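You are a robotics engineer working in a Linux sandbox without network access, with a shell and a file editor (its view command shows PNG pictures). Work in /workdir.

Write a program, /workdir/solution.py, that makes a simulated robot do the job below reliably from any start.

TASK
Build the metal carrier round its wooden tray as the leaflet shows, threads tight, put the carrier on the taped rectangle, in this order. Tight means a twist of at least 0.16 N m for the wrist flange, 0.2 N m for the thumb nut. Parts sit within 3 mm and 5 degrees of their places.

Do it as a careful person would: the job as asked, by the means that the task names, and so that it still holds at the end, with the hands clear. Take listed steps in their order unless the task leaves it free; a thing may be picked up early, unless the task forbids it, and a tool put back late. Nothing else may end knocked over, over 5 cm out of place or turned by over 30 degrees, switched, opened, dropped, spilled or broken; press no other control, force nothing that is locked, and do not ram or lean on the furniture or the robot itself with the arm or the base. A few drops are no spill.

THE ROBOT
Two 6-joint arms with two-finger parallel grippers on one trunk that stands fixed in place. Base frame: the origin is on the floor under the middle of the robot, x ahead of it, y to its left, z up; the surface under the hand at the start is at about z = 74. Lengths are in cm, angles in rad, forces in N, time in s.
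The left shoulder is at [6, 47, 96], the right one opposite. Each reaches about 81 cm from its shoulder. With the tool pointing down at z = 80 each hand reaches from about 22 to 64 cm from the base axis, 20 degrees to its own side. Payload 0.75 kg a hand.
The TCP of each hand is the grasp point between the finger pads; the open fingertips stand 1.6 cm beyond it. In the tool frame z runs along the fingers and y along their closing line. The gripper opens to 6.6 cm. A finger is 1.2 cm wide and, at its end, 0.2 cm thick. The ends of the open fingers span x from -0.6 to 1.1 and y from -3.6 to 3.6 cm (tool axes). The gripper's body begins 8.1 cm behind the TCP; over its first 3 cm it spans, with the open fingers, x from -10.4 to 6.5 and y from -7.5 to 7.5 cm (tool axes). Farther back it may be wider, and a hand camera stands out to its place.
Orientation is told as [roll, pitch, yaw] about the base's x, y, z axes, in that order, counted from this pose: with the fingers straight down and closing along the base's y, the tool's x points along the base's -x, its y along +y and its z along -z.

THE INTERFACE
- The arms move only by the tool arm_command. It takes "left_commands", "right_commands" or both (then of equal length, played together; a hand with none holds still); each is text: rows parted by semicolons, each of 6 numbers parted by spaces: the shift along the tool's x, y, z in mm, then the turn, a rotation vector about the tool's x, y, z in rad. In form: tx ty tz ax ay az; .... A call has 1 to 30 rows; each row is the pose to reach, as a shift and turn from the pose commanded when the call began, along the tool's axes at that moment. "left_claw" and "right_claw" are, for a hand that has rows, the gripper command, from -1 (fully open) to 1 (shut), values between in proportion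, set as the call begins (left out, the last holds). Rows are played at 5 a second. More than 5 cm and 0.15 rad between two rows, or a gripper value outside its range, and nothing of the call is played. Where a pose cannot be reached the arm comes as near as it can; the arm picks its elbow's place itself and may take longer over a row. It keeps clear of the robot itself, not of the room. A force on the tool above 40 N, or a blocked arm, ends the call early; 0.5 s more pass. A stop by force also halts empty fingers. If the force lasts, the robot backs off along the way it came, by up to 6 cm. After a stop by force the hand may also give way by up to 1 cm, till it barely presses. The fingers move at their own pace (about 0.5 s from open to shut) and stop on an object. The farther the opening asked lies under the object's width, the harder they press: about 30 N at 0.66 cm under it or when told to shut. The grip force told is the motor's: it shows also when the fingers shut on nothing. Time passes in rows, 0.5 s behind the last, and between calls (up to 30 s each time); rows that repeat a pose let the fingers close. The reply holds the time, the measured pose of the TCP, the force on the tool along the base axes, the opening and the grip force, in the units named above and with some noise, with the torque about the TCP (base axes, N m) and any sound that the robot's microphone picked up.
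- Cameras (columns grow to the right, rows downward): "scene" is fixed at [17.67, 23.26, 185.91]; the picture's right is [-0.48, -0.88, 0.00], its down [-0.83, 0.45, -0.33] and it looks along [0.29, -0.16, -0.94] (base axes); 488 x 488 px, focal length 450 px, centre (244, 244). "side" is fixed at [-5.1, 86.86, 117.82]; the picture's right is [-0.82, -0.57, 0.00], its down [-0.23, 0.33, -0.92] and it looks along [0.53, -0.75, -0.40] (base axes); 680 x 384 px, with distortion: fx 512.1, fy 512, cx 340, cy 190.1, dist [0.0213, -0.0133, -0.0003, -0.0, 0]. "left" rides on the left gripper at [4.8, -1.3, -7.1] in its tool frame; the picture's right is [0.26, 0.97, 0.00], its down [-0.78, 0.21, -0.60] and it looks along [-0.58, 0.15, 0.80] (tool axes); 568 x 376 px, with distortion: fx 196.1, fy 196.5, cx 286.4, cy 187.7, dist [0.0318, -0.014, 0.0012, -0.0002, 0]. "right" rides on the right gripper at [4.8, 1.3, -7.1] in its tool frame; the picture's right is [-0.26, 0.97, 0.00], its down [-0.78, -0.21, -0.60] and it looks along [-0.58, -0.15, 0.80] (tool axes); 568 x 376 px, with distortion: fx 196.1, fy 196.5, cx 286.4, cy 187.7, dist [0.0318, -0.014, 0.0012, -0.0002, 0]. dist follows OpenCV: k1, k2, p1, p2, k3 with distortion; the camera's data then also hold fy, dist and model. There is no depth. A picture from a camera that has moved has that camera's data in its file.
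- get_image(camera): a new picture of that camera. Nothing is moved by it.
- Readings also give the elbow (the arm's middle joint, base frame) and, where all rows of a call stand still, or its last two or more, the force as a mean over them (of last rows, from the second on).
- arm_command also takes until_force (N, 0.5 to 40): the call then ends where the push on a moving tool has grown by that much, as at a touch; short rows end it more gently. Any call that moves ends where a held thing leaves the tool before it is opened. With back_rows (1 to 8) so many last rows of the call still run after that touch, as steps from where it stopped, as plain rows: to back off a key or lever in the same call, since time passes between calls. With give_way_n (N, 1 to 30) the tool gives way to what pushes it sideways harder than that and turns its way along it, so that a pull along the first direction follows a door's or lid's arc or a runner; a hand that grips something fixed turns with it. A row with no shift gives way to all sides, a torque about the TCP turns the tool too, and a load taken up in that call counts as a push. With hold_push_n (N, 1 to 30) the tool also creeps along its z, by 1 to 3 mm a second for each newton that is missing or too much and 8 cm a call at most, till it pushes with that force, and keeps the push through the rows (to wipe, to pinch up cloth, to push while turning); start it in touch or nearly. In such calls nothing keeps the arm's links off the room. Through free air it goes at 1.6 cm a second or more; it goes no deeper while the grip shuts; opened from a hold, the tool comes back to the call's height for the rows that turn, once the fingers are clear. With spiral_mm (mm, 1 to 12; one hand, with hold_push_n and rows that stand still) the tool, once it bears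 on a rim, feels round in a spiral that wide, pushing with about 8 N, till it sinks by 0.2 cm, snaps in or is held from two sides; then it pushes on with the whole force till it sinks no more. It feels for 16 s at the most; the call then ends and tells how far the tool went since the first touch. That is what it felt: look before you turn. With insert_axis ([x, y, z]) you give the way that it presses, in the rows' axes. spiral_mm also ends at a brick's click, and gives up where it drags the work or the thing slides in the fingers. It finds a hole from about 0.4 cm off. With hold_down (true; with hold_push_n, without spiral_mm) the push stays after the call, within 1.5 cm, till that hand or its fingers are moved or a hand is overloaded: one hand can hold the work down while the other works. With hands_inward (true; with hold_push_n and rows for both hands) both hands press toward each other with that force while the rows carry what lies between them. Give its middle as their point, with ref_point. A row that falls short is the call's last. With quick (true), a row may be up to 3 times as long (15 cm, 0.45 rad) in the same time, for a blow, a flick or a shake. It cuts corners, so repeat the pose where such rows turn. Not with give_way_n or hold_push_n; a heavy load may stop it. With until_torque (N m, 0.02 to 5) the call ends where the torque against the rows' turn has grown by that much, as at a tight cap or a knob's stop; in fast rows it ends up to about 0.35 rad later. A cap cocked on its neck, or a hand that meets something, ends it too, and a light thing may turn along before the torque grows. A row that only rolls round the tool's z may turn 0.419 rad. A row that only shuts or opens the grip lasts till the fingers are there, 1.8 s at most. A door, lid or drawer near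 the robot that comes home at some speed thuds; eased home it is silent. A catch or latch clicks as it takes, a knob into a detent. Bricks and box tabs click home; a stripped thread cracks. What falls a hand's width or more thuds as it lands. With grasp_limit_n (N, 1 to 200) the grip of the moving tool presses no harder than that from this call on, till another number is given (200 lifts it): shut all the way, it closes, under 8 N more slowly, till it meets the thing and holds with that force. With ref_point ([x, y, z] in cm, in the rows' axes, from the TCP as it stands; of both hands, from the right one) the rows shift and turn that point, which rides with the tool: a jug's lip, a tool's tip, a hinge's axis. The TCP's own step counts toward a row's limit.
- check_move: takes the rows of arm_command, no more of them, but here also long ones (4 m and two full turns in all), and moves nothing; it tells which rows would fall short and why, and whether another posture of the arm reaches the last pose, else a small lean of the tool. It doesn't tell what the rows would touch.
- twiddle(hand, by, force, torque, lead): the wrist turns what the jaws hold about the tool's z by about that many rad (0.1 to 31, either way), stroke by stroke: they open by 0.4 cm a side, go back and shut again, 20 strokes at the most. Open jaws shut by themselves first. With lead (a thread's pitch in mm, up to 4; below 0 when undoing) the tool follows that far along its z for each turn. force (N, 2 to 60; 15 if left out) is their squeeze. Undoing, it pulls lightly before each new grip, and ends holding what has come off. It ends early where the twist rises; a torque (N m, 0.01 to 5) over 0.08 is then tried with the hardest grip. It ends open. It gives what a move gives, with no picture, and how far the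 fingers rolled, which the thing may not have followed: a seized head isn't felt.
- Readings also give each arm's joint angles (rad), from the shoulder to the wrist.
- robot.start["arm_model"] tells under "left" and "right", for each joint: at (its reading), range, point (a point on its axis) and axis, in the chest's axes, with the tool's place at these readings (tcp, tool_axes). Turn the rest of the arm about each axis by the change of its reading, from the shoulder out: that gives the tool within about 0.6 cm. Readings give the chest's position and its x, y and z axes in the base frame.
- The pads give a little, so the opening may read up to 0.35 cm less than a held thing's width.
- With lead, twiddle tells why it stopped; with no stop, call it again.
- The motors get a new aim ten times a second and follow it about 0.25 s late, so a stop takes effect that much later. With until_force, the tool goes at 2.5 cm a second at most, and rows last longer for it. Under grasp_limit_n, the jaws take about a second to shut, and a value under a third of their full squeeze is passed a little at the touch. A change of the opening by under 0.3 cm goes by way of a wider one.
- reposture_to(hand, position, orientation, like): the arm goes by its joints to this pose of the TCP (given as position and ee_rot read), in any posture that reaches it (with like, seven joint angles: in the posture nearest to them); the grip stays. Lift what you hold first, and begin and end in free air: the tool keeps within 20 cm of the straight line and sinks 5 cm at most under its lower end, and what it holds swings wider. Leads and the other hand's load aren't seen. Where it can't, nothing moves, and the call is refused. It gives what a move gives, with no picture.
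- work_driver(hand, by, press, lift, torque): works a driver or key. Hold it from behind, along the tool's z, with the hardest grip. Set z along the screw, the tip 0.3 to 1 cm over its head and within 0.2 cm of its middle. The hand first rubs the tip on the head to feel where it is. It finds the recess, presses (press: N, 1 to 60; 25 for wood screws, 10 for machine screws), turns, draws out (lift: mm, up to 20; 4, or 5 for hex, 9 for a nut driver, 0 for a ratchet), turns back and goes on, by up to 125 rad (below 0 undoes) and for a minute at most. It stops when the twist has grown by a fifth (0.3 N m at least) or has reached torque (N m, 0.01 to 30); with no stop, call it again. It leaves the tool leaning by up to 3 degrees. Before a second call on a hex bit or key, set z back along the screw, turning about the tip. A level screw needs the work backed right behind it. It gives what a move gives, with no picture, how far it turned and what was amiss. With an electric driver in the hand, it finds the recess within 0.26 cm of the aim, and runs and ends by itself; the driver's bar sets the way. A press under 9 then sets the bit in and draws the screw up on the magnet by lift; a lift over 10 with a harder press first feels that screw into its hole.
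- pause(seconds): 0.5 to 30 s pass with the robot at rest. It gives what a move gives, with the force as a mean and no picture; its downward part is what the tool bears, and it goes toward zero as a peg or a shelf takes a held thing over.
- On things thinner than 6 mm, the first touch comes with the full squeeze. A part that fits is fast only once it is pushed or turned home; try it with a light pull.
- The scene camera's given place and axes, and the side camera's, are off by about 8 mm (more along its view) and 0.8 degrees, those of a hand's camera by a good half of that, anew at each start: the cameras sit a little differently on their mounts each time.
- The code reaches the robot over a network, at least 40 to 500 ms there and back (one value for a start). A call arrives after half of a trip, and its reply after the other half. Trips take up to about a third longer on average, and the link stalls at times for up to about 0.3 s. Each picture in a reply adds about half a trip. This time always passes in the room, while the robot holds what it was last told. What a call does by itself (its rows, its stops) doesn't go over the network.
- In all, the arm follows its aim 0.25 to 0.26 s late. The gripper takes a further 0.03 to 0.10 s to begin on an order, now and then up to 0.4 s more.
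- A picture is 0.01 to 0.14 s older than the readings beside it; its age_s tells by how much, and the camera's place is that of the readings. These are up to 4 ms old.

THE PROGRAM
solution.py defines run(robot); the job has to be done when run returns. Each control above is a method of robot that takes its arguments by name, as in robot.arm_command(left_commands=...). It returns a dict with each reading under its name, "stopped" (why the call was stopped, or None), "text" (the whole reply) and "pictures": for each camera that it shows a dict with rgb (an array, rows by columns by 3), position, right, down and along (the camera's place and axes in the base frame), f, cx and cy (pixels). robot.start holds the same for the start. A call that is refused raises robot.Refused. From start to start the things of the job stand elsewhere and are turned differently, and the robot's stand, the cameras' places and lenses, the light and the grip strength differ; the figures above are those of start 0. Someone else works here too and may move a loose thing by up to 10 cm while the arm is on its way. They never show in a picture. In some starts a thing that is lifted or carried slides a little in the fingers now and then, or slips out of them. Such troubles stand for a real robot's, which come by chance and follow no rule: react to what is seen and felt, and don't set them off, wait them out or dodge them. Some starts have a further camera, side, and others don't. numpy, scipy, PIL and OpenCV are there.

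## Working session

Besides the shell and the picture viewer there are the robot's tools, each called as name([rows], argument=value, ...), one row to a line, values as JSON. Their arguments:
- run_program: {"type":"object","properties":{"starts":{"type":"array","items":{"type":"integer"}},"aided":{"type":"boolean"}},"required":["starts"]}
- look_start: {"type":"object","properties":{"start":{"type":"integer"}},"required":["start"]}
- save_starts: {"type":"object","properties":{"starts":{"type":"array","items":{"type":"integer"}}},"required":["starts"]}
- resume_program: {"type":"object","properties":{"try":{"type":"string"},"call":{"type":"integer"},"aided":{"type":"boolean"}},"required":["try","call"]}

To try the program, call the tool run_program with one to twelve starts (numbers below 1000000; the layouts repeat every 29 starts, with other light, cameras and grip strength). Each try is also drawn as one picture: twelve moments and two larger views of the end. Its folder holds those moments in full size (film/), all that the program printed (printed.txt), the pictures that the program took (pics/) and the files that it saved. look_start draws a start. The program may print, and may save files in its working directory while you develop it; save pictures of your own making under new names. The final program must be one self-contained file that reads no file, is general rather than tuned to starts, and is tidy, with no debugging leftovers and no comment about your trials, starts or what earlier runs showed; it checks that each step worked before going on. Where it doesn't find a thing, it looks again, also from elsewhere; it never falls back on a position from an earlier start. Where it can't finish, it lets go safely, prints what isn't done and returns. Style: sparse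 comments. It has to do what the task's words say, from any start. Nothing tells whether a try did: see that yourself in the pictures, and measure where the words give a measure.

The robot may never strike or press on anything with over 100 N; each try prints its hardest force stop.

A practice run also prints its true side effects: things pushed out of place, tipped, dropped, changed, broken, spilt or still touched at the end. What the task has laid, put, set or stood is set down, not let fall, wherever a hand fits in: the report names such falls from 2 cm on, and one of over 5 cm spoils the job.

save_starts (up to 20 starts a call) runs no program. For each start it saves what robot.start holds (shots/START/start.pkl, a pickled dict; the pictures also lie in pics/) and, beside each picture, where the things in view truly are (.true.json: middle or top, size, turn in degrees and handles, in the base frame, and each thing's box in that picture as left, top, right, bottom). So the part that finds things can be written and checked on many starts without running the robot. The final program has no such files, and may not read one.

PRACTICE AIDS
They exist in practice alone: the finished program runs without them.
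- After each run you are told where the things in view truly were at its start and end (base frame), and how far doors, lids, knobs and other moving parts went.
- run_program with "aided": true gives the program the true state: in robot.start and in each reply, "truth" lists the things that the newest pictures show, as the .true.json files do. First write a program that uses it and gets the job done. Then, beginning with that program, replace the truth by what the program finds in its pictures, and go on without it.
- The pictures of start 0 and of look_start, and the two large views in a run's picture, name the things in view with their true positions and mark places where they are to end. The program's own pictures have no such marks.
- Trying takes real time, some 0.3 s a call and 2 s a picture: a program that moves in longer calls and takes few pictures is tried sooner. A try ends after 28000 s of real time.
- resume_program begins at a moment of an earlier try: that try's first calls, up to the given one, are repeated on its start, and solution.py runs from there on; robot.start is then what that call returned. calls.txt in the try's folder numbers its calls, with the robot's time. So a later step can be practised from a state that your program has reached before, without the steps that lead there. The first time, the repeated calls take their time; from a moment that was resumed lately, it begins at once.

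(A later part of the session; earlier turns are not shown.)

View /workdir/v/m0.png

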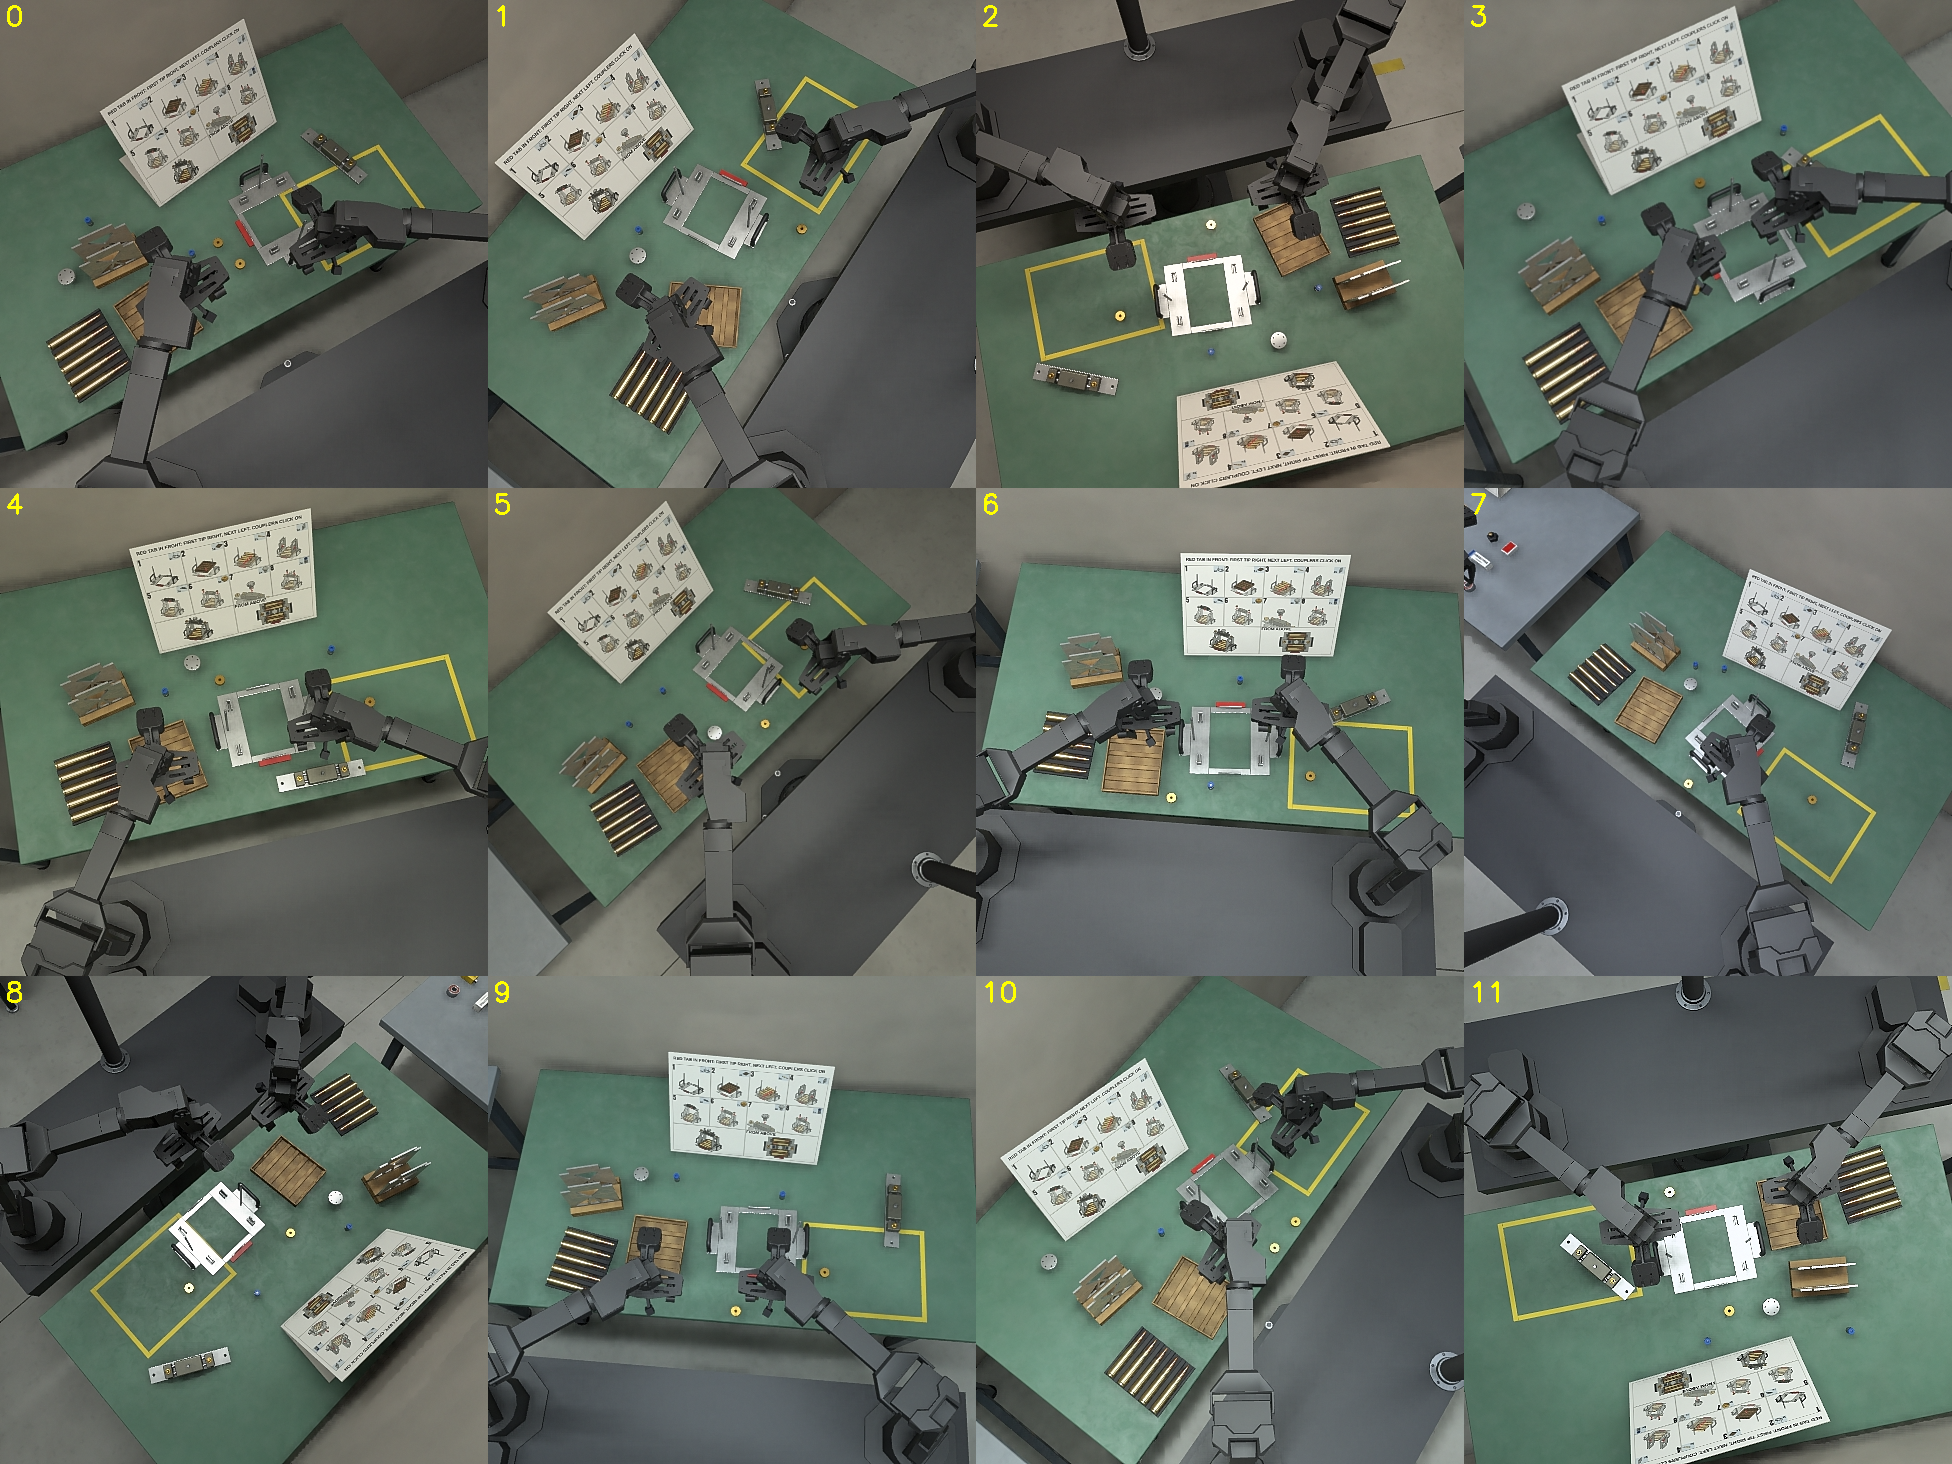

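View /workdir/v/m1.png

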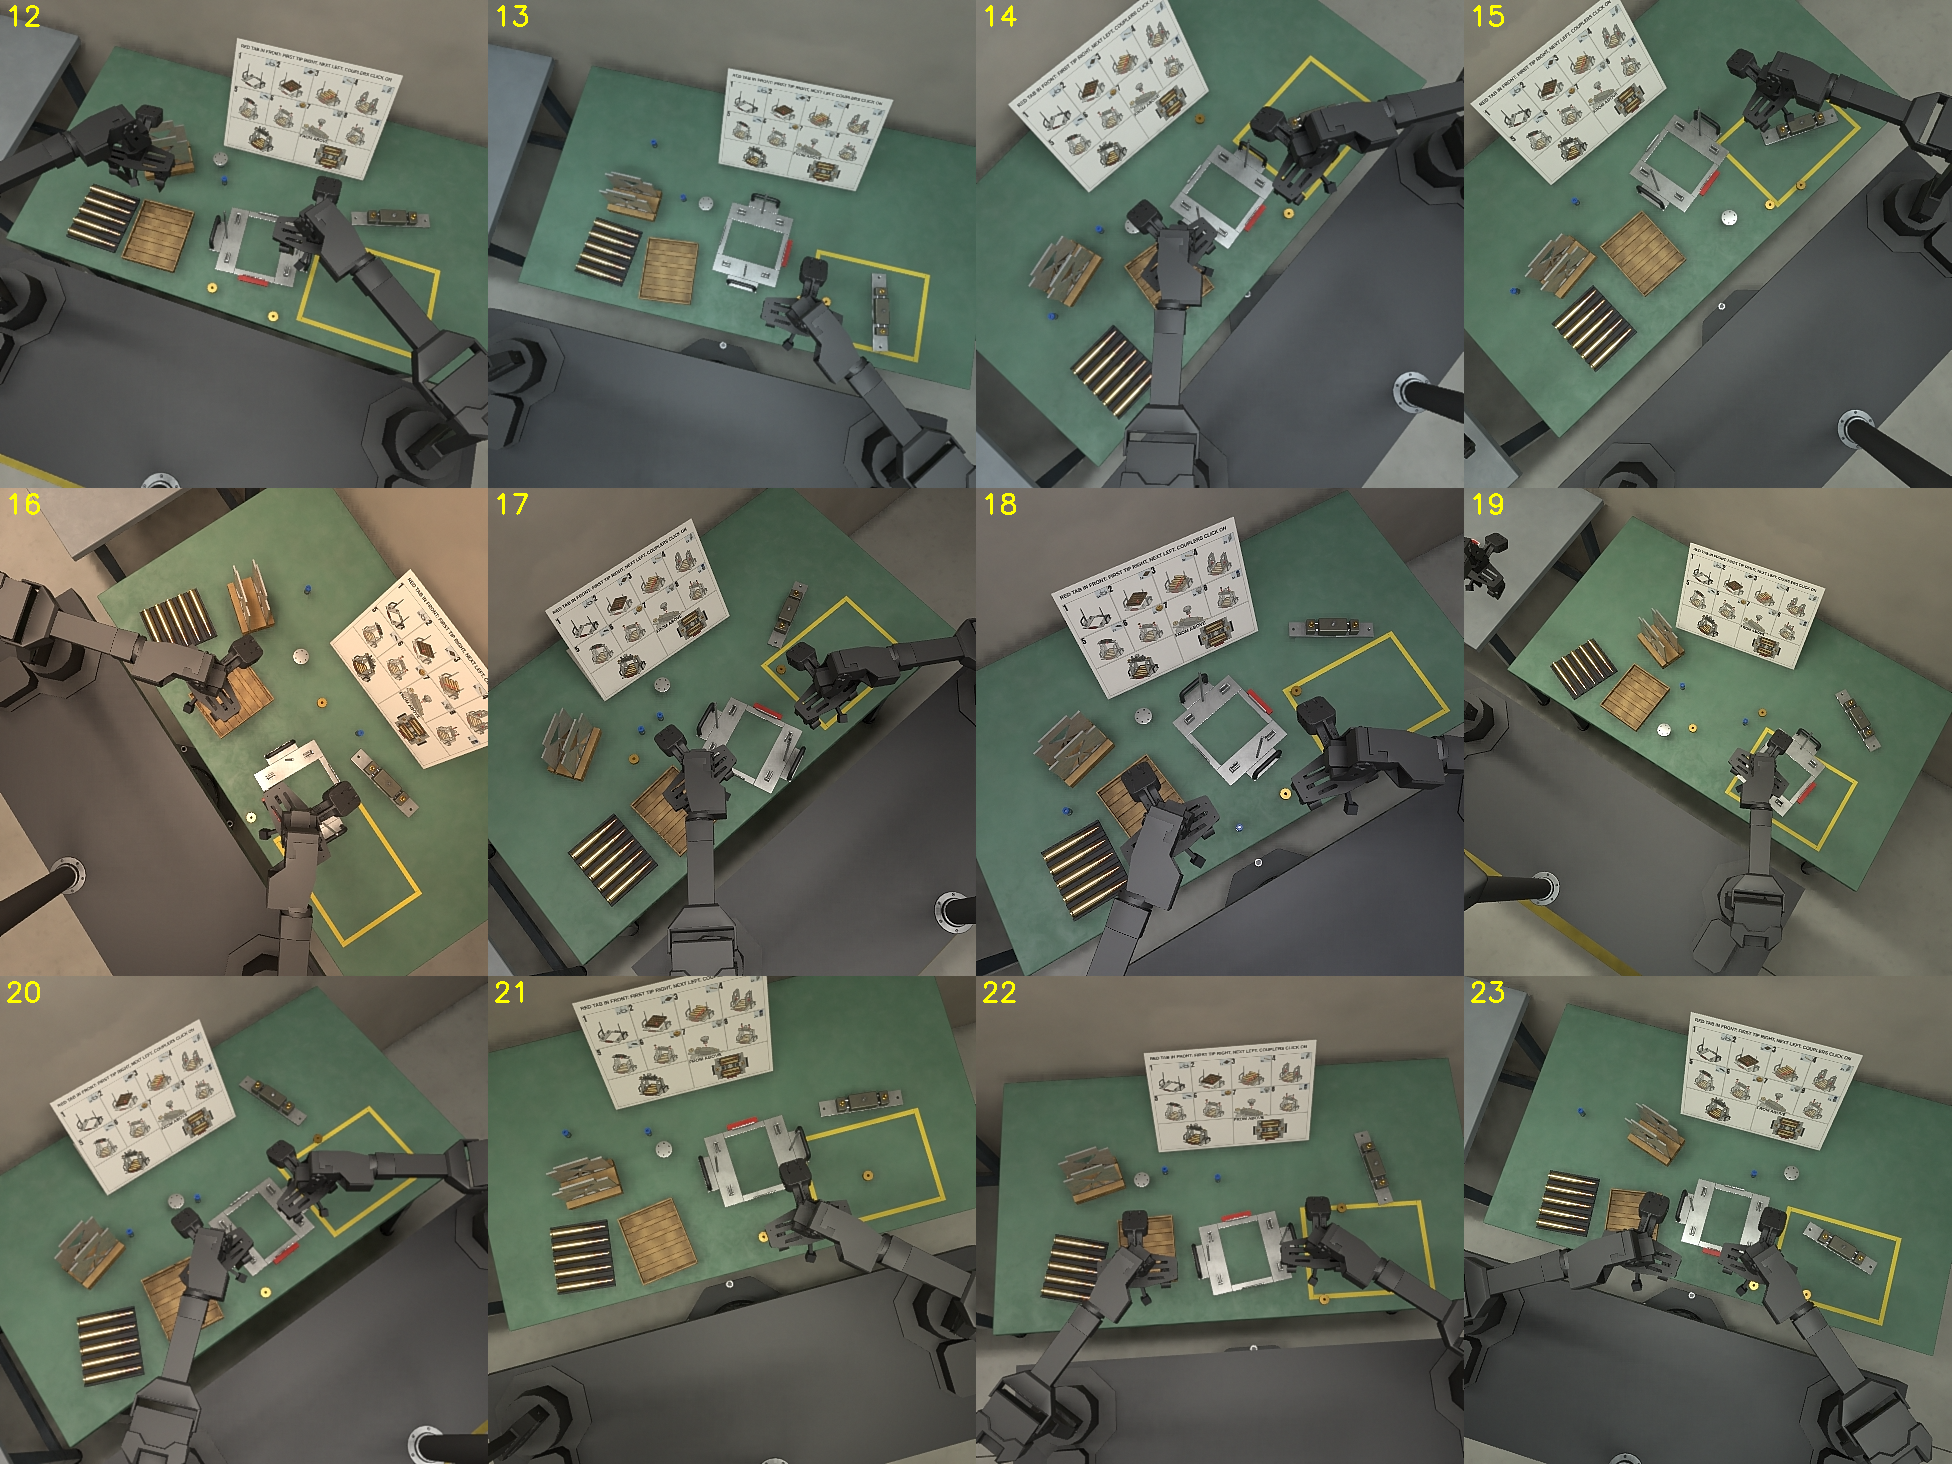

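```bash
cd /workdir; cat > tr.py <<'E'
import json,glob
def truth(s):
    out=[]
    for f in sorted(glob.glob(f'shots/{s}/pics/*.true.json')):
        for t in json.load(open(f))['things']:
            k=(t['name'],tuple(t.get('centre',t.get('top'))))
            if not any(k==(o['name'],tuple(o.get('centre',o.get('top')))) for o in out): out.append(t)
    return out
if __name__=='__main__':
  import pickle
  for s in range(31):
    T=truth(s)
    def f(n,y=True):
        return ' '.join('(%.0f,%.0f%s)'%(*t.get('centre',t.get('top'))[:2],(' %d'%t['yaw']) if y else '') for t in T if n in t['name'])
    c=[t for t in T if 'cartr' in t['name']]
    print(s,'C',f('carrier'),'T',f('tray'),'ca',len(c),'(%.0f,%.0f)'%(sum(t['centre'][0] for t in c)/len(c),sum(t['centre'][1] for t in c)/len(c)),set(t['yaw'] for t in c),'P',f('plate'),'H',f('head'),'N',f('nut',0),'F',f('flange',0),'B',f('coupler',0),'R',f('rect'), [t['foot_top_z'][0] for t in T if t['name']=='carrier'])
  print(set((t['name'],tuple(t['size'])) for s in range(40) for t in truth(s)))
E
python3 tr.py
```

```text
0 C (54,-8 -179) T (44,31 -81) ca 5 (44,49) {9.0} P (60,34 -1) (65,34 -1) H (63,-32 17) N (47,7) (55,9) F (64,47) B (76,36) (55,16) R (48,-28 -90) [74.0]
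1 C (53,2 6) T (40,26 119) ca 5 (39,47) {6.0} P (66,44 -32) (70,41 -32) H (57,-29 133) N (32,-6) (34,-26) F (62,24) B (66,18) (55,32) R (42,-28 -90) [74.0]
2 C (49,1 -97) T (40,27 -80) ca 5 (41,48) {3.0} P (55,42 5) (60,42 5) H (62,-37 64) N (31,7) (49,-22) F (65,16) B (55,30) (64,-2) R (42,-28 -90) [74.0]
3 C (42,-7 176) T (40,21 -86) ca 5 (37,41) {6.0} P (53,33 7) (58,33 7) H (48,-32 18) N (39,9) (61,-6) F (75,33) B (64,19) (63,-31) R (42,-38 -90) [74.0]
4 C (47,5 -90) T (42,31 -81) ca 5 (42,50) {10.0} P (60,43 12) (65,44 12) H (31,-5 89) N (61,14) (47,-22) F (66,20) B (60,28) (62,-16) R (42,-28 -90) [74.0]
5 C (55,-5 -173) T (45,30 -95) ca 5 (45,49) {-9.0} P (59,44 4) (64,45 4) H (64,-32 32) N (37,1) (46,-25) F (45,14) B (65,30) (65,16) R (48,-28 -90) [74.0]
6 C (43,-11 93) T (34,14 -90) ca 5 (38,32) {-1.0} P (57,27 14) (62,28 14) H (54,-44 117) N (25,3) (34,-32) F (52,10) B (59,-12) (29,-7) R (38,-44 -90) [74.0]
7 C (48,-7 -8) T (39,19 -81) ca 5 (39,39) {-2.0} P (54,31 -1) (59,31 -1) H (72,-37 19) N (28,-6) (46,-38) F (53,13) B (60,16) (64,8) R (42,-38 -90) [74.0]
8 C (37,-12 91) T (38,15 -85) ca 5 (35,44) {-8.0} P (59,36 -17) (64,34 -17) H (59,-43 61) N (52,2) (44,-30) F (54,18) B (58,-17) (63,15) R (38,-34 -90) [74.0]
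9 C (53,-10 -89) T (49,17 -93) ca 5 (44,37) {-8.0} P (60,35 14) (65,36 14) H (65,-46 -2) N (34,-5) (46,-28) F (69,24) B (70,14) (67,-16) R (48,-38 -90) [74.0]
10 C (50,-11 77) T (38,18 -85) ca 5 (36,40) {1.0} P (54,31 -10) (59,30 -10) H (63,-38 159) N (29,-4) (29,-13) F (74,34) B (31,5) (56,10) R (42,-38 -90) [74.0]
11 C (41,-8 -90) T (36,14 -89) ca 5 (33,34) {9.0} P (51,17 -6) (56,17 -6) H (41,-37 39) N (26,-15) (58,-6) F (59,4) B (64,-13) (68,22) R (38,-44 -90) [74.0]
12 C (41,-2 -85) T (35,25 -87) ca 5 (35,42) {2.0} P (55,30 31) (59,33 31) H (60,-34 -74) N (26,6) (24,-11) F (62,17) B (56,14) (65,-16) R (38,-34 -90) [74.0]
13 C (52,-4 -3) T (39,18 -84) ca 5 (40,37) {-2.0} P (54,33 -1) (59,33 -1) H (41,-42 10) N (39,-20) (40,-27) F (60,12) B (61,20) (76,33) R (42,-38 -90) [74.0]
14 C (41,-9 -86) T (38,16 -102) ca 5 (33,41) {0.0} P (55,31 10) (60,31 10) H (38,-40 -121) N (26,-16) (60,-21) F (53,12) B (53,42) (59,18) R (38,-38 -90) [74.0]
15 C (57,-17 -79) T (46,8 -92) ca 5 (40,30) {3.0} P (55,25 8) (60,25 8) H (42,-48 65) N (32,-26) (30,-36) F (37,-15) B (69,11) (61,39) R (42,-44 -90) [74.0]
16 C (38,-16 -93) T (37,16 -87) ca 5 (36,41) {-7.0} P (52,35 -16) (57,33 -16) H (58,-26 -79) N (24,-14) (56,1) F (58,14) B (70,29) (60,-11) R (38,-38 -90) [74.0]
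17 C (40,5 21) T (39,31 -86) ca 5 (40,50) {4.0} P (66,39 32) (70,42 32) H (61,-28 -64) N (57,30) (50,-15) F (67,12) B (61,18) (61,24) R (42,-28 -90) [74.0]
18 C (53,-6 13) T (47,21 -81) ca 5 (40,39) {4.0} P (62,28 18) (67,30 18) H (63,-41 -120) N (32,-9) (53,-24) F (65,11) B (53,37) (31,4) R (42,-38 -90) [74.0]
19 C (45,-39 -10) T (40,14 -93) ca 5 (40,34) {-18.0} P (58,18 -19) (62,16 -19) H (73,-50 60) N (42,-8) (58,-24) F (36,-1) B (52,-21) (52,3) R (42,-44 -90) [74.0]
20 C (43,-4 -87) T (40,24 -99) ca 5 (40,45) {-21.0} P (59,36 17) (64,38 17) H (72,-29 15) N (28,7) (55,-31) F (62,11) B (62,26) (60,6) R (42,-34 -90) [74.0]
21 C (53,-15 92) T (38,14 -82) ca 5 (39,33) {-3.0} P (54,26 3) (59,27 3) H (60,-46 -96) N (41,-42) (33,-12) F (60,6) B (71,29) (66,9) R (42,-44 -90) [74.0]
22 C (44,4 99) T (45,30 -88) ca 5 (42,49) {-10.0} P (63,42 16) (68,44 16) H (65,-33 11) N (30,-16) (54,-23) F (64,30) B (64,10) (67,24) R (42,-28 -90) [74.0]
23 C (46,-6 -89) T (38,19 -80) ca 5 (38,38) {9.0} P (60,20 -18) (65,19 -18) H (47,-39 -106) N (31,-18) (32,-33) F (64,-20) B (61,-10) (65,43) R (42,-38 -90) [74.0]
24 C (45,-6 -88) T (40,18 -86) ca 5 (38,37) {14.0} P (59,35 5) (64,35 5) H (64,-50 127) N (30,-2) (61,-29) F (64,-12) B (67,16) (58,5) R (42,-38 -90) [74.0]
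25 C (49,1 -8) T (42,25 2) ca 5 (40,47) {5.0} P (54,36 6) (59,37 6) H (57,-41 29) N (30,12) (31,1) F (59,53) B (63,24) (30,32) R (42,-28 -90) [74.0]
26 C (46,-6 -133) T (35,21 -94) ca 5 (35,43) {18.0} P (50,34 -4) (54,33 -4) H (52,-45 140) N (66,7) (23,-26) F (56,20) B (63,29) (26,3) R (38,-34 -90) [74.0]
27 C (40,-6 -85) T (34,21 -95) ca 5 (34,44) {4.0} P (50,33 21) (55,34 21) H (57,-42 12) N (23,6) (50,-27) F (60,-13) B (62,-6) (67,36) R (38,-34 -90) [74.0]
28 C (35,-1 -93) T (35,23 -90) ca 5 (36,41) {-1.0} P (50,26 -1) (56,26 -1) H (63,-43 84) N (40,-22) (32,-20) F (76,35) B (63,32) (66,21) R (38,-34 -90) [74.0]
29 C (54,-8 -179) T (44,31 -81) ca 5 (44,49) {9.0} P (60,34 -1) (65,34 -1) H (63,-32 17) N (47,7) (55,9) F (64,47) B (76,36) (55,17) R (48,-28 -90) [74.0]
30 C (53,2 6) T (40,26 119) ca 5 (39,47) {6.0} P (66,44 -32) (70,41 -32) H (57,-29 133) N (32,-6) (34,-26) F (62,24) B (66,18) (55,32) R (42,-28 -90) [74.0]
{('air cylinder head', (21.6, 4.0, 4.6)), ('taped rectangle', (33.0, 25.0)), ('grooved rubber pad', (14.4, 17.0, 1.1)), ('pierced side plate', (0.4, 13.2, 15.0)), ('carrier', (27.2, 20.2, 17.8)), ('short wooden tray', (14.6, 17.8, 2.2)), ('inert cartridge', (2.0, 2.0, 13.6)), ('wrist flange', (4.2, 4.2, 3.6)), ('blue air coupler', (1.6, 1.6, 2.9)), ('thumb nut', (2.6, 2.6, 1.5))}
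```

```bash
cd /workdir; python3 -c "
import pickle,numpy as np
s=pickle.load(open('shots/0/start.pkl','rb'));p=s['pictures']['scene']
def ray(u,v): return p['along']+p['right']*(u-p['cx'])/p['f']+p['down']*(v-p['cy'])/p['f']
for u,v in [(160,207),(277,121),(120,160),(26,450),(482,203),(341,23)]:
    d=ray(u,v); print(p['position']+d*(74-p['position'][2])/d[2])
for u,v in [(100,111),(243,19)]:
  for z in (90,95,100):
    d=ray(u,v); print(p['position']+d*(z-p['position'][2])/d[2])
import json
for s in range(40):
  try:
    st=pickle.load(open(f'shots/{s}/start.pkl','rb'))
    print(s,st['left_position'],st['left_ee_rot'],st['right_position'],st['right_ee_rot'],st['pictures']['scene']['position'],st['pictures']['scene']['f'],st['pictures']['left']['f'],st['pictures']['left']['rgb'].shape,st['pictures']['side']['position'], st['chest position'])
  except Exception as e: print(s,e)
" | cut -c1-230 | head -34
cat > solution.py <<'E'
import numpy as np, time
from scipy.spatial.transform import Rotation as Rot
R0=np.diag([-1.,1,-1])
def rot(rpy): return Rot.from_euler('xyz',rpy).as_matrix()@R0
def run(robot):
    print([m for m in dir(robot) if not m.startswith('_')])
    cmd={h:(np.array(robot.start[h+'_position']),rot(robot.start[h+'_ee_rot'])) for h in ('left','right')}
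    def go(h,p,rpy,**k):
        p0,r0=cmd[h]; p=np.array(p,float); R=rot(rpy)
        d=r0.T@(p-p0); w=Rot.from_matrix(r0.T@R).as_rotvec()
        n=int(max(np.linalg.norm(d)/3,np.linalg.norm(w)/0.1))+1
        rows=';'.join(' '.join('%.4f'%x for x in [*(d*10*i/n),*(w*i/n)]) for i in range(1,n+1))
        t=time.time()
        r=robot.arm_command(**{h+'_commands':rows},**k)
        print('---',p,rpy,time.time()-t,list(r['pictures']));print(r['text'])
        cmd[h]=(p,R); return r
    go('left',[35,35,110],[0,0,0])
    go('right',[45,-5,108],[0,0,0])
    print(robot.check_move(right_commands='-100 0 0 0 0 0')['text'])
    r=go('right',[68,-2,100],[0,-1.3,0])
    r=robot.get_image(camera='right'); print(r['text'])
    r=robot.pause(seconds=1); print(r['text'])
    r=go('right',[70,5,100],[0,-1.3,0],right_claw=1)
    r=go('right',[70,-10,100],[0,-1.3,0])
    r=robot.get_image(camera='scene'); print(r['text'])
E
```

```text
[72.80470545 19.33961781 74.        ]
[ 81.47002374 -22.33010046  74.        ]
[91.39669958 23.15398587 74.        ]
[32.49360723 71.55203713 74.        ]
[ 32.00111607 -58.40139848  74.        ]
[103.64703276 -58.66875547  74.        ]
[96.25668032 22.04254024 90.        ]
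[92.15978321 22.1060091  95.        ]
[ 88.0628861   22.16947797 100.        ]
[105.40124991 -24.02016171  90.        ]
[100.82762621 -21.55534252  95.        ]
[ 96.2540025  -19.09052333 100.        ]
0 [35.42, 22.23, 106.31] [0.007, 0.01, 0.0] [34.94, -5.46, 96.09] [-0.012, 0.007, 0.0] [ 17.67  23.26 185.91] 449.6 196.1 (376, 568, 3) [ -5.1   86.86 117.82] [-0.02, -0.0, 95.98]
1 [39.36, 30.74, 99.61] [0.003, 0.009, 0.0] [33.81, -10.52, 99.25] [-0.01, 0.007, 0.0] [ 27.08  31.14 188.73] 460.5 196.1 (376, 568, 3) [ 29.04 138.06 115.67] [-0.02, 0.0, 96.0]
2 [36.4, 20.66, 104.02] [0.009, 0.007, -0.002] [33.26, -12.18, 103.35] [-0.009, 0.005, 0.0] [ 59.46   1.38 193.45] 449.3 196.1 (376, 568, 3) [  5.   -88.16 117.86] [0.0, -0.01, 96.0]
3 [32.9, 13.15, 103.23] [0.012, 0.007, 0.0] [33.94, -9.92, 98.72] [-0.01, 0.007, 0.002] [ -1.15  27.73 218.73] 662.8 196.1 (376, 568, 3) [ 12.45  88.33 126.37] [0.0, 0.01, 95.99]
4 [33.14, 29.83, 102.73] [0.007, 0.009, 0.0] [35.24, -3.3, 95.9] [-0.014, 0.007, 0.002] [  8.77  17.86 224.25] 612.9 196.1 (376, 568, 3) [ 17.6  103.5  109.42] [0.0, -0.0, 95.99]
5 [34.87, 23.16, 106.37] [0.007, 0.007, 0.0] [33.47, -11.44, 99.57] [-0.011, 0.007, 0.002] [ 27.14  24.35 188.27] 387.8 196.1 (376, 568, 3) [  7.76  93.48 119.68] [0.01, -0.0, 95.98]
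6 [34.71, 7.2, 102.57] [0.014, 0.009, 0.0] [35.57, -22.03, 106.28] [-0.007, 0.01, 0.0] [ -1.65  -9.7  219.28] 562.7 196.1 (376, 568, 3) [  18.5  -100.72  124.62] [-0.01, -0.02, 96.0]
7 [32.76, 71.68, 105.76] [-0.025, 0.026, 0.0] [32.18, -14.82, 104.32] [-0.011, 0.007, 0.002] [ 15.34 -22.   193.96] 400.7 196.1 (376, 568, 3) [ 24.24 -95.2  123.31] [-0.02, -0.01, 95.99]
8 [33.27, 12.18, 104.64] [0.01, 0.005, 0.0] [27.56, -8.98, 107.46] [-0.01, 0.005, 0.002] [ 62.51 -27.06 191.33] 413.4 196.1 (376, 568, 3) [ 19.57  97.96 125.33] [0.01, -0.01, 96.0]
9 [32.53, 13.93, 98.89] [0.011, 0.009, 0.0] [32.96, -12.91, 101.62] [-0.009, 0.007, 0.0] [ 10.24  -6.47 221.28] 562.0 196.1 (376, 568, 3) [ -0.27 -84.36 128.39] [-0.01, -0.01, 96.0]
10 [32.23, 14.79, 105.97] [0.011, 0.007, 0.0] [37.06, -19.36, 100.09] [-0.009, 0.009, 0.001] [ 13.59  43.71 221.75] 591.4 196.1 (376, 568, 3) [ 30.32  95.89 126.13] [-0.01, 0.01, 96.0]
11 [33.71, 10.67, 99.76] [0.01, 0.009, -0.002] [36.5, -20.53, 105.15] [-0.007, 0.007, 0.0] [ 47.94  -9.56 226.24] 600.3 196.1 (376, 568, 3) [  16.91 -139.62  118.26] [0.01, -0.01, 95.99]
12 [38.18, 24.25, 99.48] [0.007, 0.009, 0.0] [32.4, -14.18, 102.28] [-0.007, 0.009, 0.002] [  2.45 -10.47 183.03] 423.3 196.1 (376, 568, 3) [  5.18  84.9  126.69] [-0.01, -0.0, 96.01]
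13 [32.92, 71.55, 105.14] [-0.024, 0.026, 0.002] [31.5, -16.2, 107.16] [-0.01, 0.007, 0.002] [ 23.94  -3.53 200.47] 441.8 196.1 (376, 568, 3) [ 17.59 -97.79 109.04] [-0.02, 0.0, 96.01]
14 [33.27, 12.18, 100.77] [0.01, 0.007, -0.002] [26.34, -12.16, 108.3] [-0.01, 0.004, 0.0] [ 19.65  17.53 191.71] 466.4 196.1 (376, 568, 3) [  0.67  87.9  124.17] [-0.0, 0.0, 95.99]
15 [37.52, 64.58, 94.81] [-0.017, 0.031, 0.0] [44.27, -33.68, 99.78] [-0.004, 0.009, 0.0] [ 21.33   7.65 199.66] 477.7 196.1 (376, 568, 3) [ -0.13  99.07 119.94] [-0.03, -0.01, 96.0]
16 [32.21, 14.79, 103.22] [0.009, 0.009, 0.0] [32.05, -15.1, 106.57] [-0.011, 0.007, 0.002] [ 30.09  -0.63 191.85] 431.8 196.1 (376, 568, 3) [ 10.19  89.21 117.07] [0.01, 0.01, 96.0]
17 [32.84, 25.9, 102.84] [0.007, 0.005, 0.0] [28.78, -3.7, 103.95] [-0.012, 0.005, 0.004] [  7.77  39.55 219.26] 584.3 196.1 (376, 568, 3) [  9.83 135.59 116.  ] [-0.01, -0.0, 95.98]
18 [31.51, 16.14, 105.3] [0.007, 0.009, 0.0] [27.42, -9.48, 108.26] [-0.01, 0.003, 0.0] [ 22.83  12.4  189.32] 492.0 196.1 (376, 568, 3) [ 10.02 -98.04 109.5 ] [-0.01, 0.0, 96.01]
19 [39.63, 60.5, 98.66] [-0.014, 0.035, 0.002] [32.16, -33.69, 101.41] [-0.005, 0.007, 0.004] [  3.14 -36.38 231.1 ] 516.8 196.1 (376, 568, 3) [  33.93 -109.81  123.28] [-0.01, 0.0, 95.98]
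20 [31.54, 16.17, 104.95] [0.007, 0.005, 0.002] [34.47, -8.02, 101.8] [-0.012, 0.007, 0.002] [  3.36  29.74 219.36] 580.0 196.1 (376, 568, 3) [ 17.19 -89.4  125.97] [0.0, 0.01, 96.0]
21 [35.98, 67.61, 104.53] [-0.021, 0.029, 0.0] [30.85, -17.41, 105.72] [-0.007, 0.007, 0.002] [ 27.58  -1.88 202.59] 507.3 196.1 (376, 568, 3) [  18.25 -100.88  122.21] [-0.0, -0.01, 95.99]
```

```bash
cd /workdir; cat > solution.py <<'E'
import numpy as np, time
from scipy.spatial.transform import Rotation as Rot
R0=np.diag([-1.,1,-1])
def rot(rpy): return Rot.from_euler('xyz',rpy).as_matrix()@R0
def run(robot):
    print([m for m in dir(robot) if not m.startswith('_')])
    cmd={h:(np.array(robot.start[h+'_position']),rot(robot.start[h+'_ee_rot'])) for h in ('left','right')}
    def go(h,p,rpy,**k):
        p0,r0=cmd[h]; p=np.array(p,float); R=rot(rpy)
        d=r0.T@(p-p0); w=Rot.from_matrix(r0.T@R).as_rotvec()
        n=int(max(np.linalg.norm(d)/3,np.linalg.norm(w)/0.1))+1
        rows=';'.join(' '.join('%.4f'%x for x in [*(d*10*i/n),*(w*i/n)]) for i in range(1,n+1))
        t=time.time()
        r=robot.arm_command(**{h+'_commands':rows},**k)
        print('---',p,rpy,time.time()-t,list(r['pictures']));print(r['text'])
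        cmd[h]=(p,R); return r
    go('left',[35,40,110],[0,0,0])
    go('right',[45,-5,108],[0,0,0])
    print(robot.check_move(right_commands='-100 0 0 0 0 0')['text'])
    go('right',[60,-5,108],[0,-0.6,0.3])
    for z,x in [(98,79),(91,74),(84,69)]:
        for y in (-18,-8,2,12):
            r=go('right',[x-0.2*y,y,z],[0,-0.7,0.3])
        go('right',[x-6,0,z+3],[0,-0.7,0.3]) if z>85 else None
    r=robot.get_image(camera='right'); print(r['text'])
    r=robot.pause(seconds=1); print(r['text'])
E
```

```text
(no output)
```

run_program(starts=[0])

```text
start 0: the program ran to its end; ended at 29 s after 20 calls; force stops 1, the hardest at 40 N; side effects: carrier is still touched; picture: runs/003_start0/film.png
truly, at the start (base frame, cm): carrier middle [54.1, -7.6, 82.9], turned -179.0 degrees; short wooden tray middle [44.3, 31.0, 75.1], turned -81.0 degrees; inert cartridge middle [37.3, 48.4, 75.4], turned 9.0 degrees; inert cartridge middle [40.7, 48.8, 75.4], turned 9.0 degrees; inert cartridge middle [44.1, 49.2, 75.4], turned 9.0 degrees; inert cartridge middle [47.5, 49.6, 75.4], turned 9.0 degrees; inert cartridge middle [50.8, 50.0, 75.4], turned 9.0 degrees; pierced side plate middle [60.0, 34.4, 82.5], turned -1.0 degrees; pierced side plate middle [65.0, 34.4, 82.5], turned -1.0 degrees; air cylinder head middle [62.8, -31.5, 76.3], turned 17.0 degrees; thumb nut middle [46.8, 6.9, 74.7], turned -142.0 degrees; thumb nut middle [54.6, 9.2, 74.7], turned -163.0 degrees; wrist flange middle [63.7, 46.6, 75.8], turned 170.0 degrees; blue air coupler middle [75.8, 36.5, 75.4], turned 75.0 degrees; blue air coupler middle [54.9, 16.5, 75.4], turned -84.0 degrees; taped rectangle top [47.5, -28.5, 74.0], turned -90.0 degrees
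truly, at the end (base frame, cm): carrier middle [53.2, -4.9, 82.9], turned 168.0 degrees; short wooden tray middle [44.3, 31.0, 75.1], turned -81.0 degrees; inert cartridge middle [37.3, 48.4, 75.4], turned 9.0 degrees; inert cartridge middle [40.7, 48.8, 75.4], turned 9.0 degrees; inert cartridge middle [44.1, 49.2, 75.4], turned 9.0 degrees; inert cartridge middle [47.5, 49.6, 75.4], turned 9.0 degrees; inert cartridge middle [50.8, 50.0, 75.4], turned 9.0 degrees; pierced side plate middle [60.0, 34.4, 82.5], turned -1.0 degrees; pierced side plate middle [65.0, 34.4, 82.5], turned -1.0 degrees; air cylinder head middle [62.8, -31.5, 76.3], turned 17.0 degrees; thumb nut middle [46.8, 6.9, 74.7], turned -142.0 degrees; thumb nut middle [54.6, 9.2, 74.7], turned -163.0 degrees; wrist flange middle [63.7, 46.6, 75.8], turned 170.0 degrees; blue air coupler middle [75.8, 36.5, 75.4], turned 75.0 degrees; blue air coupler middle [54.9, 16.5, 75.4], turned -84.0 degrees; taped rectangle top [47.5, -28.5, 74.0], turned -90.0 degrees
.6  2.  84. ] [0, -0.7, 0.3] 0.7861812114715576 []
time: 25.8
left_position: [35.14, 39.94, 109.62]
left_ee_rot: [-0.009, 0.005, 0.002]
left_force: [0.0, -0.6, 0.4]
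left_moment: [0.02, 0.06, -0.02]
left_gripper_width: 6.61
left_finger_force: 0.0
left_joint angles: [0.23, -0.19, 0.0, 1.66, 0.01, 1.676, 0.234]
left_elbow: [6.12, 47.1, 126.59]
right_position: [50.06, -18.86, 84.63]
right_ee_rot: [-0.033, -0.518, 0.323]
right_force: [-10.0, -8.4, 2.5]
right_moment: [0.27, -0.19, 0.12]
right_gripper_width: 6.62
right_finger_force: 0.0
right_joint angles: [0.639, 0.473, 0.0, 1.74, -0.417, 0.476, 0.653]
right_elbow: [21.06, -35.87, 120.03]
right joints allow a turn about the tool's z of: [2.269, -3.665]
chest position: [-0.02, -0.0, 95.98]
chest axes: [[1.0, 0.0, 0.0], [0.0, 1.0, 0.0], [0.0, 0.0, 1.0]]
stops so far: 2, the hardest at 40 N
--- [66.6 12.  84. ] [0, -0.7, 0.3] 0.9962794780731201 []
time: 27.2
left_position: [35.14, 39.94, 109.62]
left_ee_rot: [-0.009, 0.005, 0.002]
left_force: [0.7, -0.7, 0.4]
left_moment: [0.03, 0.05, 0.03]
left_gripper_width: 6.61
left_finger_force: 0.1
left_joint angles: [0.23, -0.19, 0.0, 1.66, 0.01, 1.676, 0.234]
left_elbow: [6.12, 47.1, 126.59]
right_position: [48.29, -9.22, 84.39]
right_ee_rot: [-0.032, -0.524, 0.314]
right_force: [-10.0, -13.4, 5.2]
right_moment: [0.84, 0.0, 0.28]
right_gripper_width: 6.6
right_finger_force: 0.1
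right_joint angles: [0.826, 0.62, 0.0, 1.485, -0.473, 0.641, 0.845]
right_elbow: [20.9, -30.65, 117.06]
right joints allow a turn about the tool's z of: [2.094, -3.84]
chest position: [-0.02, -0.0, 95.98]
chest axes: [[1.0, 0.0, 0.0], [0.0, 1.0, 0.0], [0.0, 0.0, 1.0]]
stops so far: 2, the hardest at 40 N
taken
time: 29.2
left_position: [35.14, 39.94, 109.62]
left_ee_rot: [-0.009, 0.005, 0.002]
left_force: [0.5, -0.5, 0.0]
left_mean force: [0.21, -0.02, 0.31]
left_moment: [0.03, 0.06, 0.01]
left_gripper_width: 6.61
left_finger_force: 0.0
left_joint angles: [0.23, -0.19, 0.0, 1.662, 0.01, 1.676, 0.234]
left_elbow: [6.12, 47.1, 126.59]
right_position: [48.27, -9.06, 84.36]
right_ee_rot: [-0.032, -0.524, 0.314]
right_force: [-7.9, -11.8, 3.1]
right_mean force: [-8.45, -12.47, 3.15]
right_moment: [0.56, -0.05, 0.23]
right_gripper_width: 6.61
right_finger_force: 0.1
right_joint angles: [0.827, 0.621, 0.0, 1.482, -0.473, 0.642, 0.846]
right_elbow: [21.27, -30.55, 116.82]
chest position: [-0.02, -0.0, 95.98]
chest axes: [[1.0, 0.0, 0.0], [0.0, 1.0, 0.0], [0.0, 0.0, 1.0]]
stops so far: 2, the hardest at 40 N
```

```bash
cd /workdir; ls -R runs/003_start0; cat runs/003_start0/calls.txt | cut -c1-200; grep -v -E "^(left_|chest|right_(mom|grip|fing|elbow))" runs/003_start0/printed.txt | head -120
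```

```text
runs/003_start0:
calls.txt
film
film.png
pics
printed.txt
solution.py

runs/003_start0/film:
00_0s.png
01_6s.png
02_6s.png
03_12s.png
04_12s.png
05_17s.png
06_17s.png
07_23s.png
08_23s.png
09_29s.png
10_29s.png
11_29s.png

runs/003_start0/pics:
000_left.json
000_left.png
000_right.json
000_right.png
000_scene.json
000_scene.png
000_side.json
000_side.png
023_right.json
023_right.png
1 2.0 s arm_command
2 3.6 s arm_command
3 3.8 s check_move
4 5.9 s arm_command
5 7.4 s arm_command
6 8.7 s arm_command
7 9.6 s arm_command
8 10.5 s arm_command
9 12.2 s arm_command
10 14.5 s arm_command
11 16.0 s arm_command
12 17.4 s arm_command
13 18.9 s arm_command
14 20.6 s arm_command
15 22.8 s arm_command
16 24.3 s arm_command
17 25.8 s arm_command
18 27.2 s arm_command
19 27.4 s get_image
20 29.2 s pause
['Refused', 'start']
--- [ 35.  40. 110.] [0, 0, 0] 1.353689432144165 []
time: 2.0
right_position: [34.92, -5.46, 96.07]
right_ee_rot: [-0.01, 0.009, 0.0]
right_force: [2.2, 4.5, 1.3]
right_joint angles: [0.962, 0.56, 0.0, 1.086, 0.002, 1.511, 0.962]
left joints allow a turn about the tool's z of: [3.142, -2.793]
--- [ 45.  -5. 108.] [0, 0, 0] 0.9702930450439453 []
time: 3.6
right_position: [40.43, -5.27, 102.27]
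right_ee_rot: [-0.017, 0.017, 0.002]
right_force: [-4.0, -3.1, -1.8]
right_joint angles: [0.88, 0.894, 0.0, 0.264, 0.003, 2.011, 0.88]
right hand out of reach, approached as far as the arm can: row 4 (row 4: the arm is stretched; short by 1.7 cm and 0.0 rad)
right joints allow a turn about the tool's z of: [2.094, -3.84]
right hand would fall short: row 1 (row 1: the arm is stretched; short by 9.8 cm and 0.0 rad; no clear posture reaches the last pose from here)
--- [ 60.  -5. 108.] [0, -0.6, 0.3] 1.3824124336242676 []
time: 5.9
right_position: [55.27, -4.88, 103.47]
right_ee_rot: [0.002, -0.56, 0.29]
right_force: [11.7, 11.9, 10.9]
right_joint angles: [0.785, 1.035, 0.0, 0.042, -0.253, 1.56, 0.429]
right joints allow a turn about the tool's z of: [2.443, -3.491]
--- [ 82.6 -18.   98. ] [0, -0.7, 0.3] 1.550283432006836 []
time: 7.4
right_position: [61.26, -8.54, 98.63]
right_ee_rot: [-0.021, -0.566, 0.32]
right_force: [19.7, 14.2, 7.2]
right_joint angles: [0.668, 1.089, 0.0, 0.11, -0.208, 1.414, 0.332]
right hand out of reach, approached as far as the arm can: row 5 (row 5: the arm is stretched; short by 1.9 cm and 0.0 rad)
right joints allow a turn about the tool's z of: [2.618, -3.316]
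stops so far: 1, the hardest at 40 N
stopped in row 5 (right hand): the force on the tool passed its limit at 40 N (the readings are from after the stop); the commanded pose is now the measured one
--- [80.6 -8.  98. ] [0, -0.7, 0.3] 0.8178520202636719 []
time: 8.7
right_position: [60.44, -8.2, 93.87]
right_ee_rot: [-0.056, -0.475, 0.34]
right_force: [0.7, 0.2, -3.3]
right_joint angles: [0.681, 1.114, 0.0, 0.197, -0.208, 1.401, 0.344]
right hand out of reach, approached as far as the arm can: row 1 (row 1: the arm is stretched; short by 1.8 cm and 0.0 rad)
right joints allow a turn about the tool's z of: [2.618, -3.316]
stops so far: 2, the hardest at 40 N
stopped in row 2 (right hand): the arm was blocked; the commanded pose is now the measured one
--- [78.6  2.  98. ] [0, -0.7, 0.3] 0.6445474624633789 []
time: 9.6
right_position: [60.41, -8.09, 93.18]
right_ee_rot: [-0.054, -0.468, 0.332]
right_force: [2.2, 0.3, -5.0]
right_joint angles: [0.682, 1.127, 0.0, 0.19, -0.211, 1.403, 0.354]
right hand out of reach, approached as far as the arm can: row 1 (row 1: the arm is stretched; short by 2.4 cm and 0.0 rad)
right joints allow a turn about the tool's z of: [2.618, -3.316]
stops so far: 2, the hardest at 40 N
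--- [76.6 12.  98. ] [0, -0.7, 0.3] 0.5809364318847656 []
time: 10.5
right_position: [60.38, -7.83, 93.7]
right_ee_rot: [-0.049, -0.482, 0.329]
right_force: [0.2, 0.6, -5.7]
right_joint angles: [0.686, 1.121, 0.0, 0.192, -0.213, 1.396, 0.36]
right hand out of reach, approached as far as the arm can: row 1 (row 1: the arm is stretched; short by 2.2 cm and 0.0 rad)
right joints allow a turn about the tool's z of: [2.618, -3.316]
stops so far: 2, the hardest at 40 N
--- [ 73.   0. 101.] [0, -0.7, 0.3] 1.0969634056091309 []
time: 12.2
right_position: [57.36, -18.99, 98.82]
right_ee_rot: [-0.043, -0.483, 0.326]
right_force: [16.9, 11.4, 2.1]
right_joint angles: [0.548, 0.504, 0.0, 1.162, -0.171, 1.016, 0.29]
right joints allow a turn about the tool's z of: [2.793, -3.316]
stops so far: 2, the hardest at 40 N
--- [ 77.6 -18.   91. ] [0, -0.7, 0.3] 1.6873610019683838 []
time: 14.5
right_position: [60.35, -37.77, 91.49]
right_ee_rot: [-0.028, -0.511, 0.321]
right_force: [7.2, 0.4, 4.0]
right_joint angles: [0.148, 0.428, 0.0, 1.552, 0.094, 0.656, -0.227]
right joints allow a turn about the tool's z of: [3.316, -2.793]
stops so far: 2, the hardest at 40 N
--- [75.6 -8.  91. ] [0, -0.7, 0.3] 0.8149793148040771 []
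time: 16.0
right_position: [58.22, -28.32, 91.28]
right_ee_rot: [-0.03, -0.517, 0.321]
right_force: [-14.2, -6.2, -0.9]
right_joint angles: [0.361, 0.438, 0.0, 1.545, -0.082, 0.648, 0.101]
right joints allow a turn about the tool's z of: [2.967, -3.142]
stops so far: 2, the hardest at 40 N
--- [73.6  2.  91. ] [0, -0.7, 0.3] 0.8147256374359131 []
time: 17.4
right_position: [56.14, -18.42, 90.62]
right_ee_rot: [-0.033, -0.515, 0.323]
right_force: [-13.3, -8.7, -0.5]
right_joint angles: [0.571, 0.529, 0.0, 1.412, -0.234, 0.719, 0.396]
right joints allow a turn about the tool's z of: [2.618, -3.316]
stops so far: 2, the hardest at 40 N
--- [71.6 12.  91. ] [0, -0.7, 0.3] 1.2417511940002441 []
time: 18.9
right_position: [54.09, -8.48, 90.26]
right_ee_rot: [-0.037, -0.515, 0.324]
right_force: [-13.9, -12.9, -0.4]
right_joint angles: [0.752, 0.695, 0.0, 1.133, -0.312, 0.878, 0.583]
right joints allow a turn about the tool's z of: [2.443, -3.665]
stops so far: 2, the hardest at 40 N
--- [68.  0. 94.] [0, -0.7, 0.3] 0.9805483818054199 []
time: 20.6
right_position: [51.24, -19.75, 93.19]
right_ee_rot: [-0.045, -0.489, 0.326]
right_force: [11.7, 9.0, -0.1]
right_joint angles: [0.607, 0.36, 0.0, 1.593, -0.258, 0.747, 0.442]
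right joints allow a turn about the tool's z of: [2.618, -3.491]
stops so far: 2, the hardest at 40 N
--- [ 72.6 -18.   84. ] [0, -0.7, 0.3] 1.2183825969696045 []
time: 22.8
right_position: [54.57, -38.47, 86.08]
right_ee_rot: [-0.03, -0.525, 0.325]
right_force: [4.1, 0.6, 5.6]
right_joint angles: [0.152, 0.351, 0.0, 1.895, 0.154, 0.375, -0.295]
right joints allow a turn about the tool's z of: [3.316, -2.793]
stops so far: 2, the hardest at 40 N
--- [70.6 -8.  84. ] [0, -0.7, 0.3] 1.2340586185455322 []
time: 24.3
```

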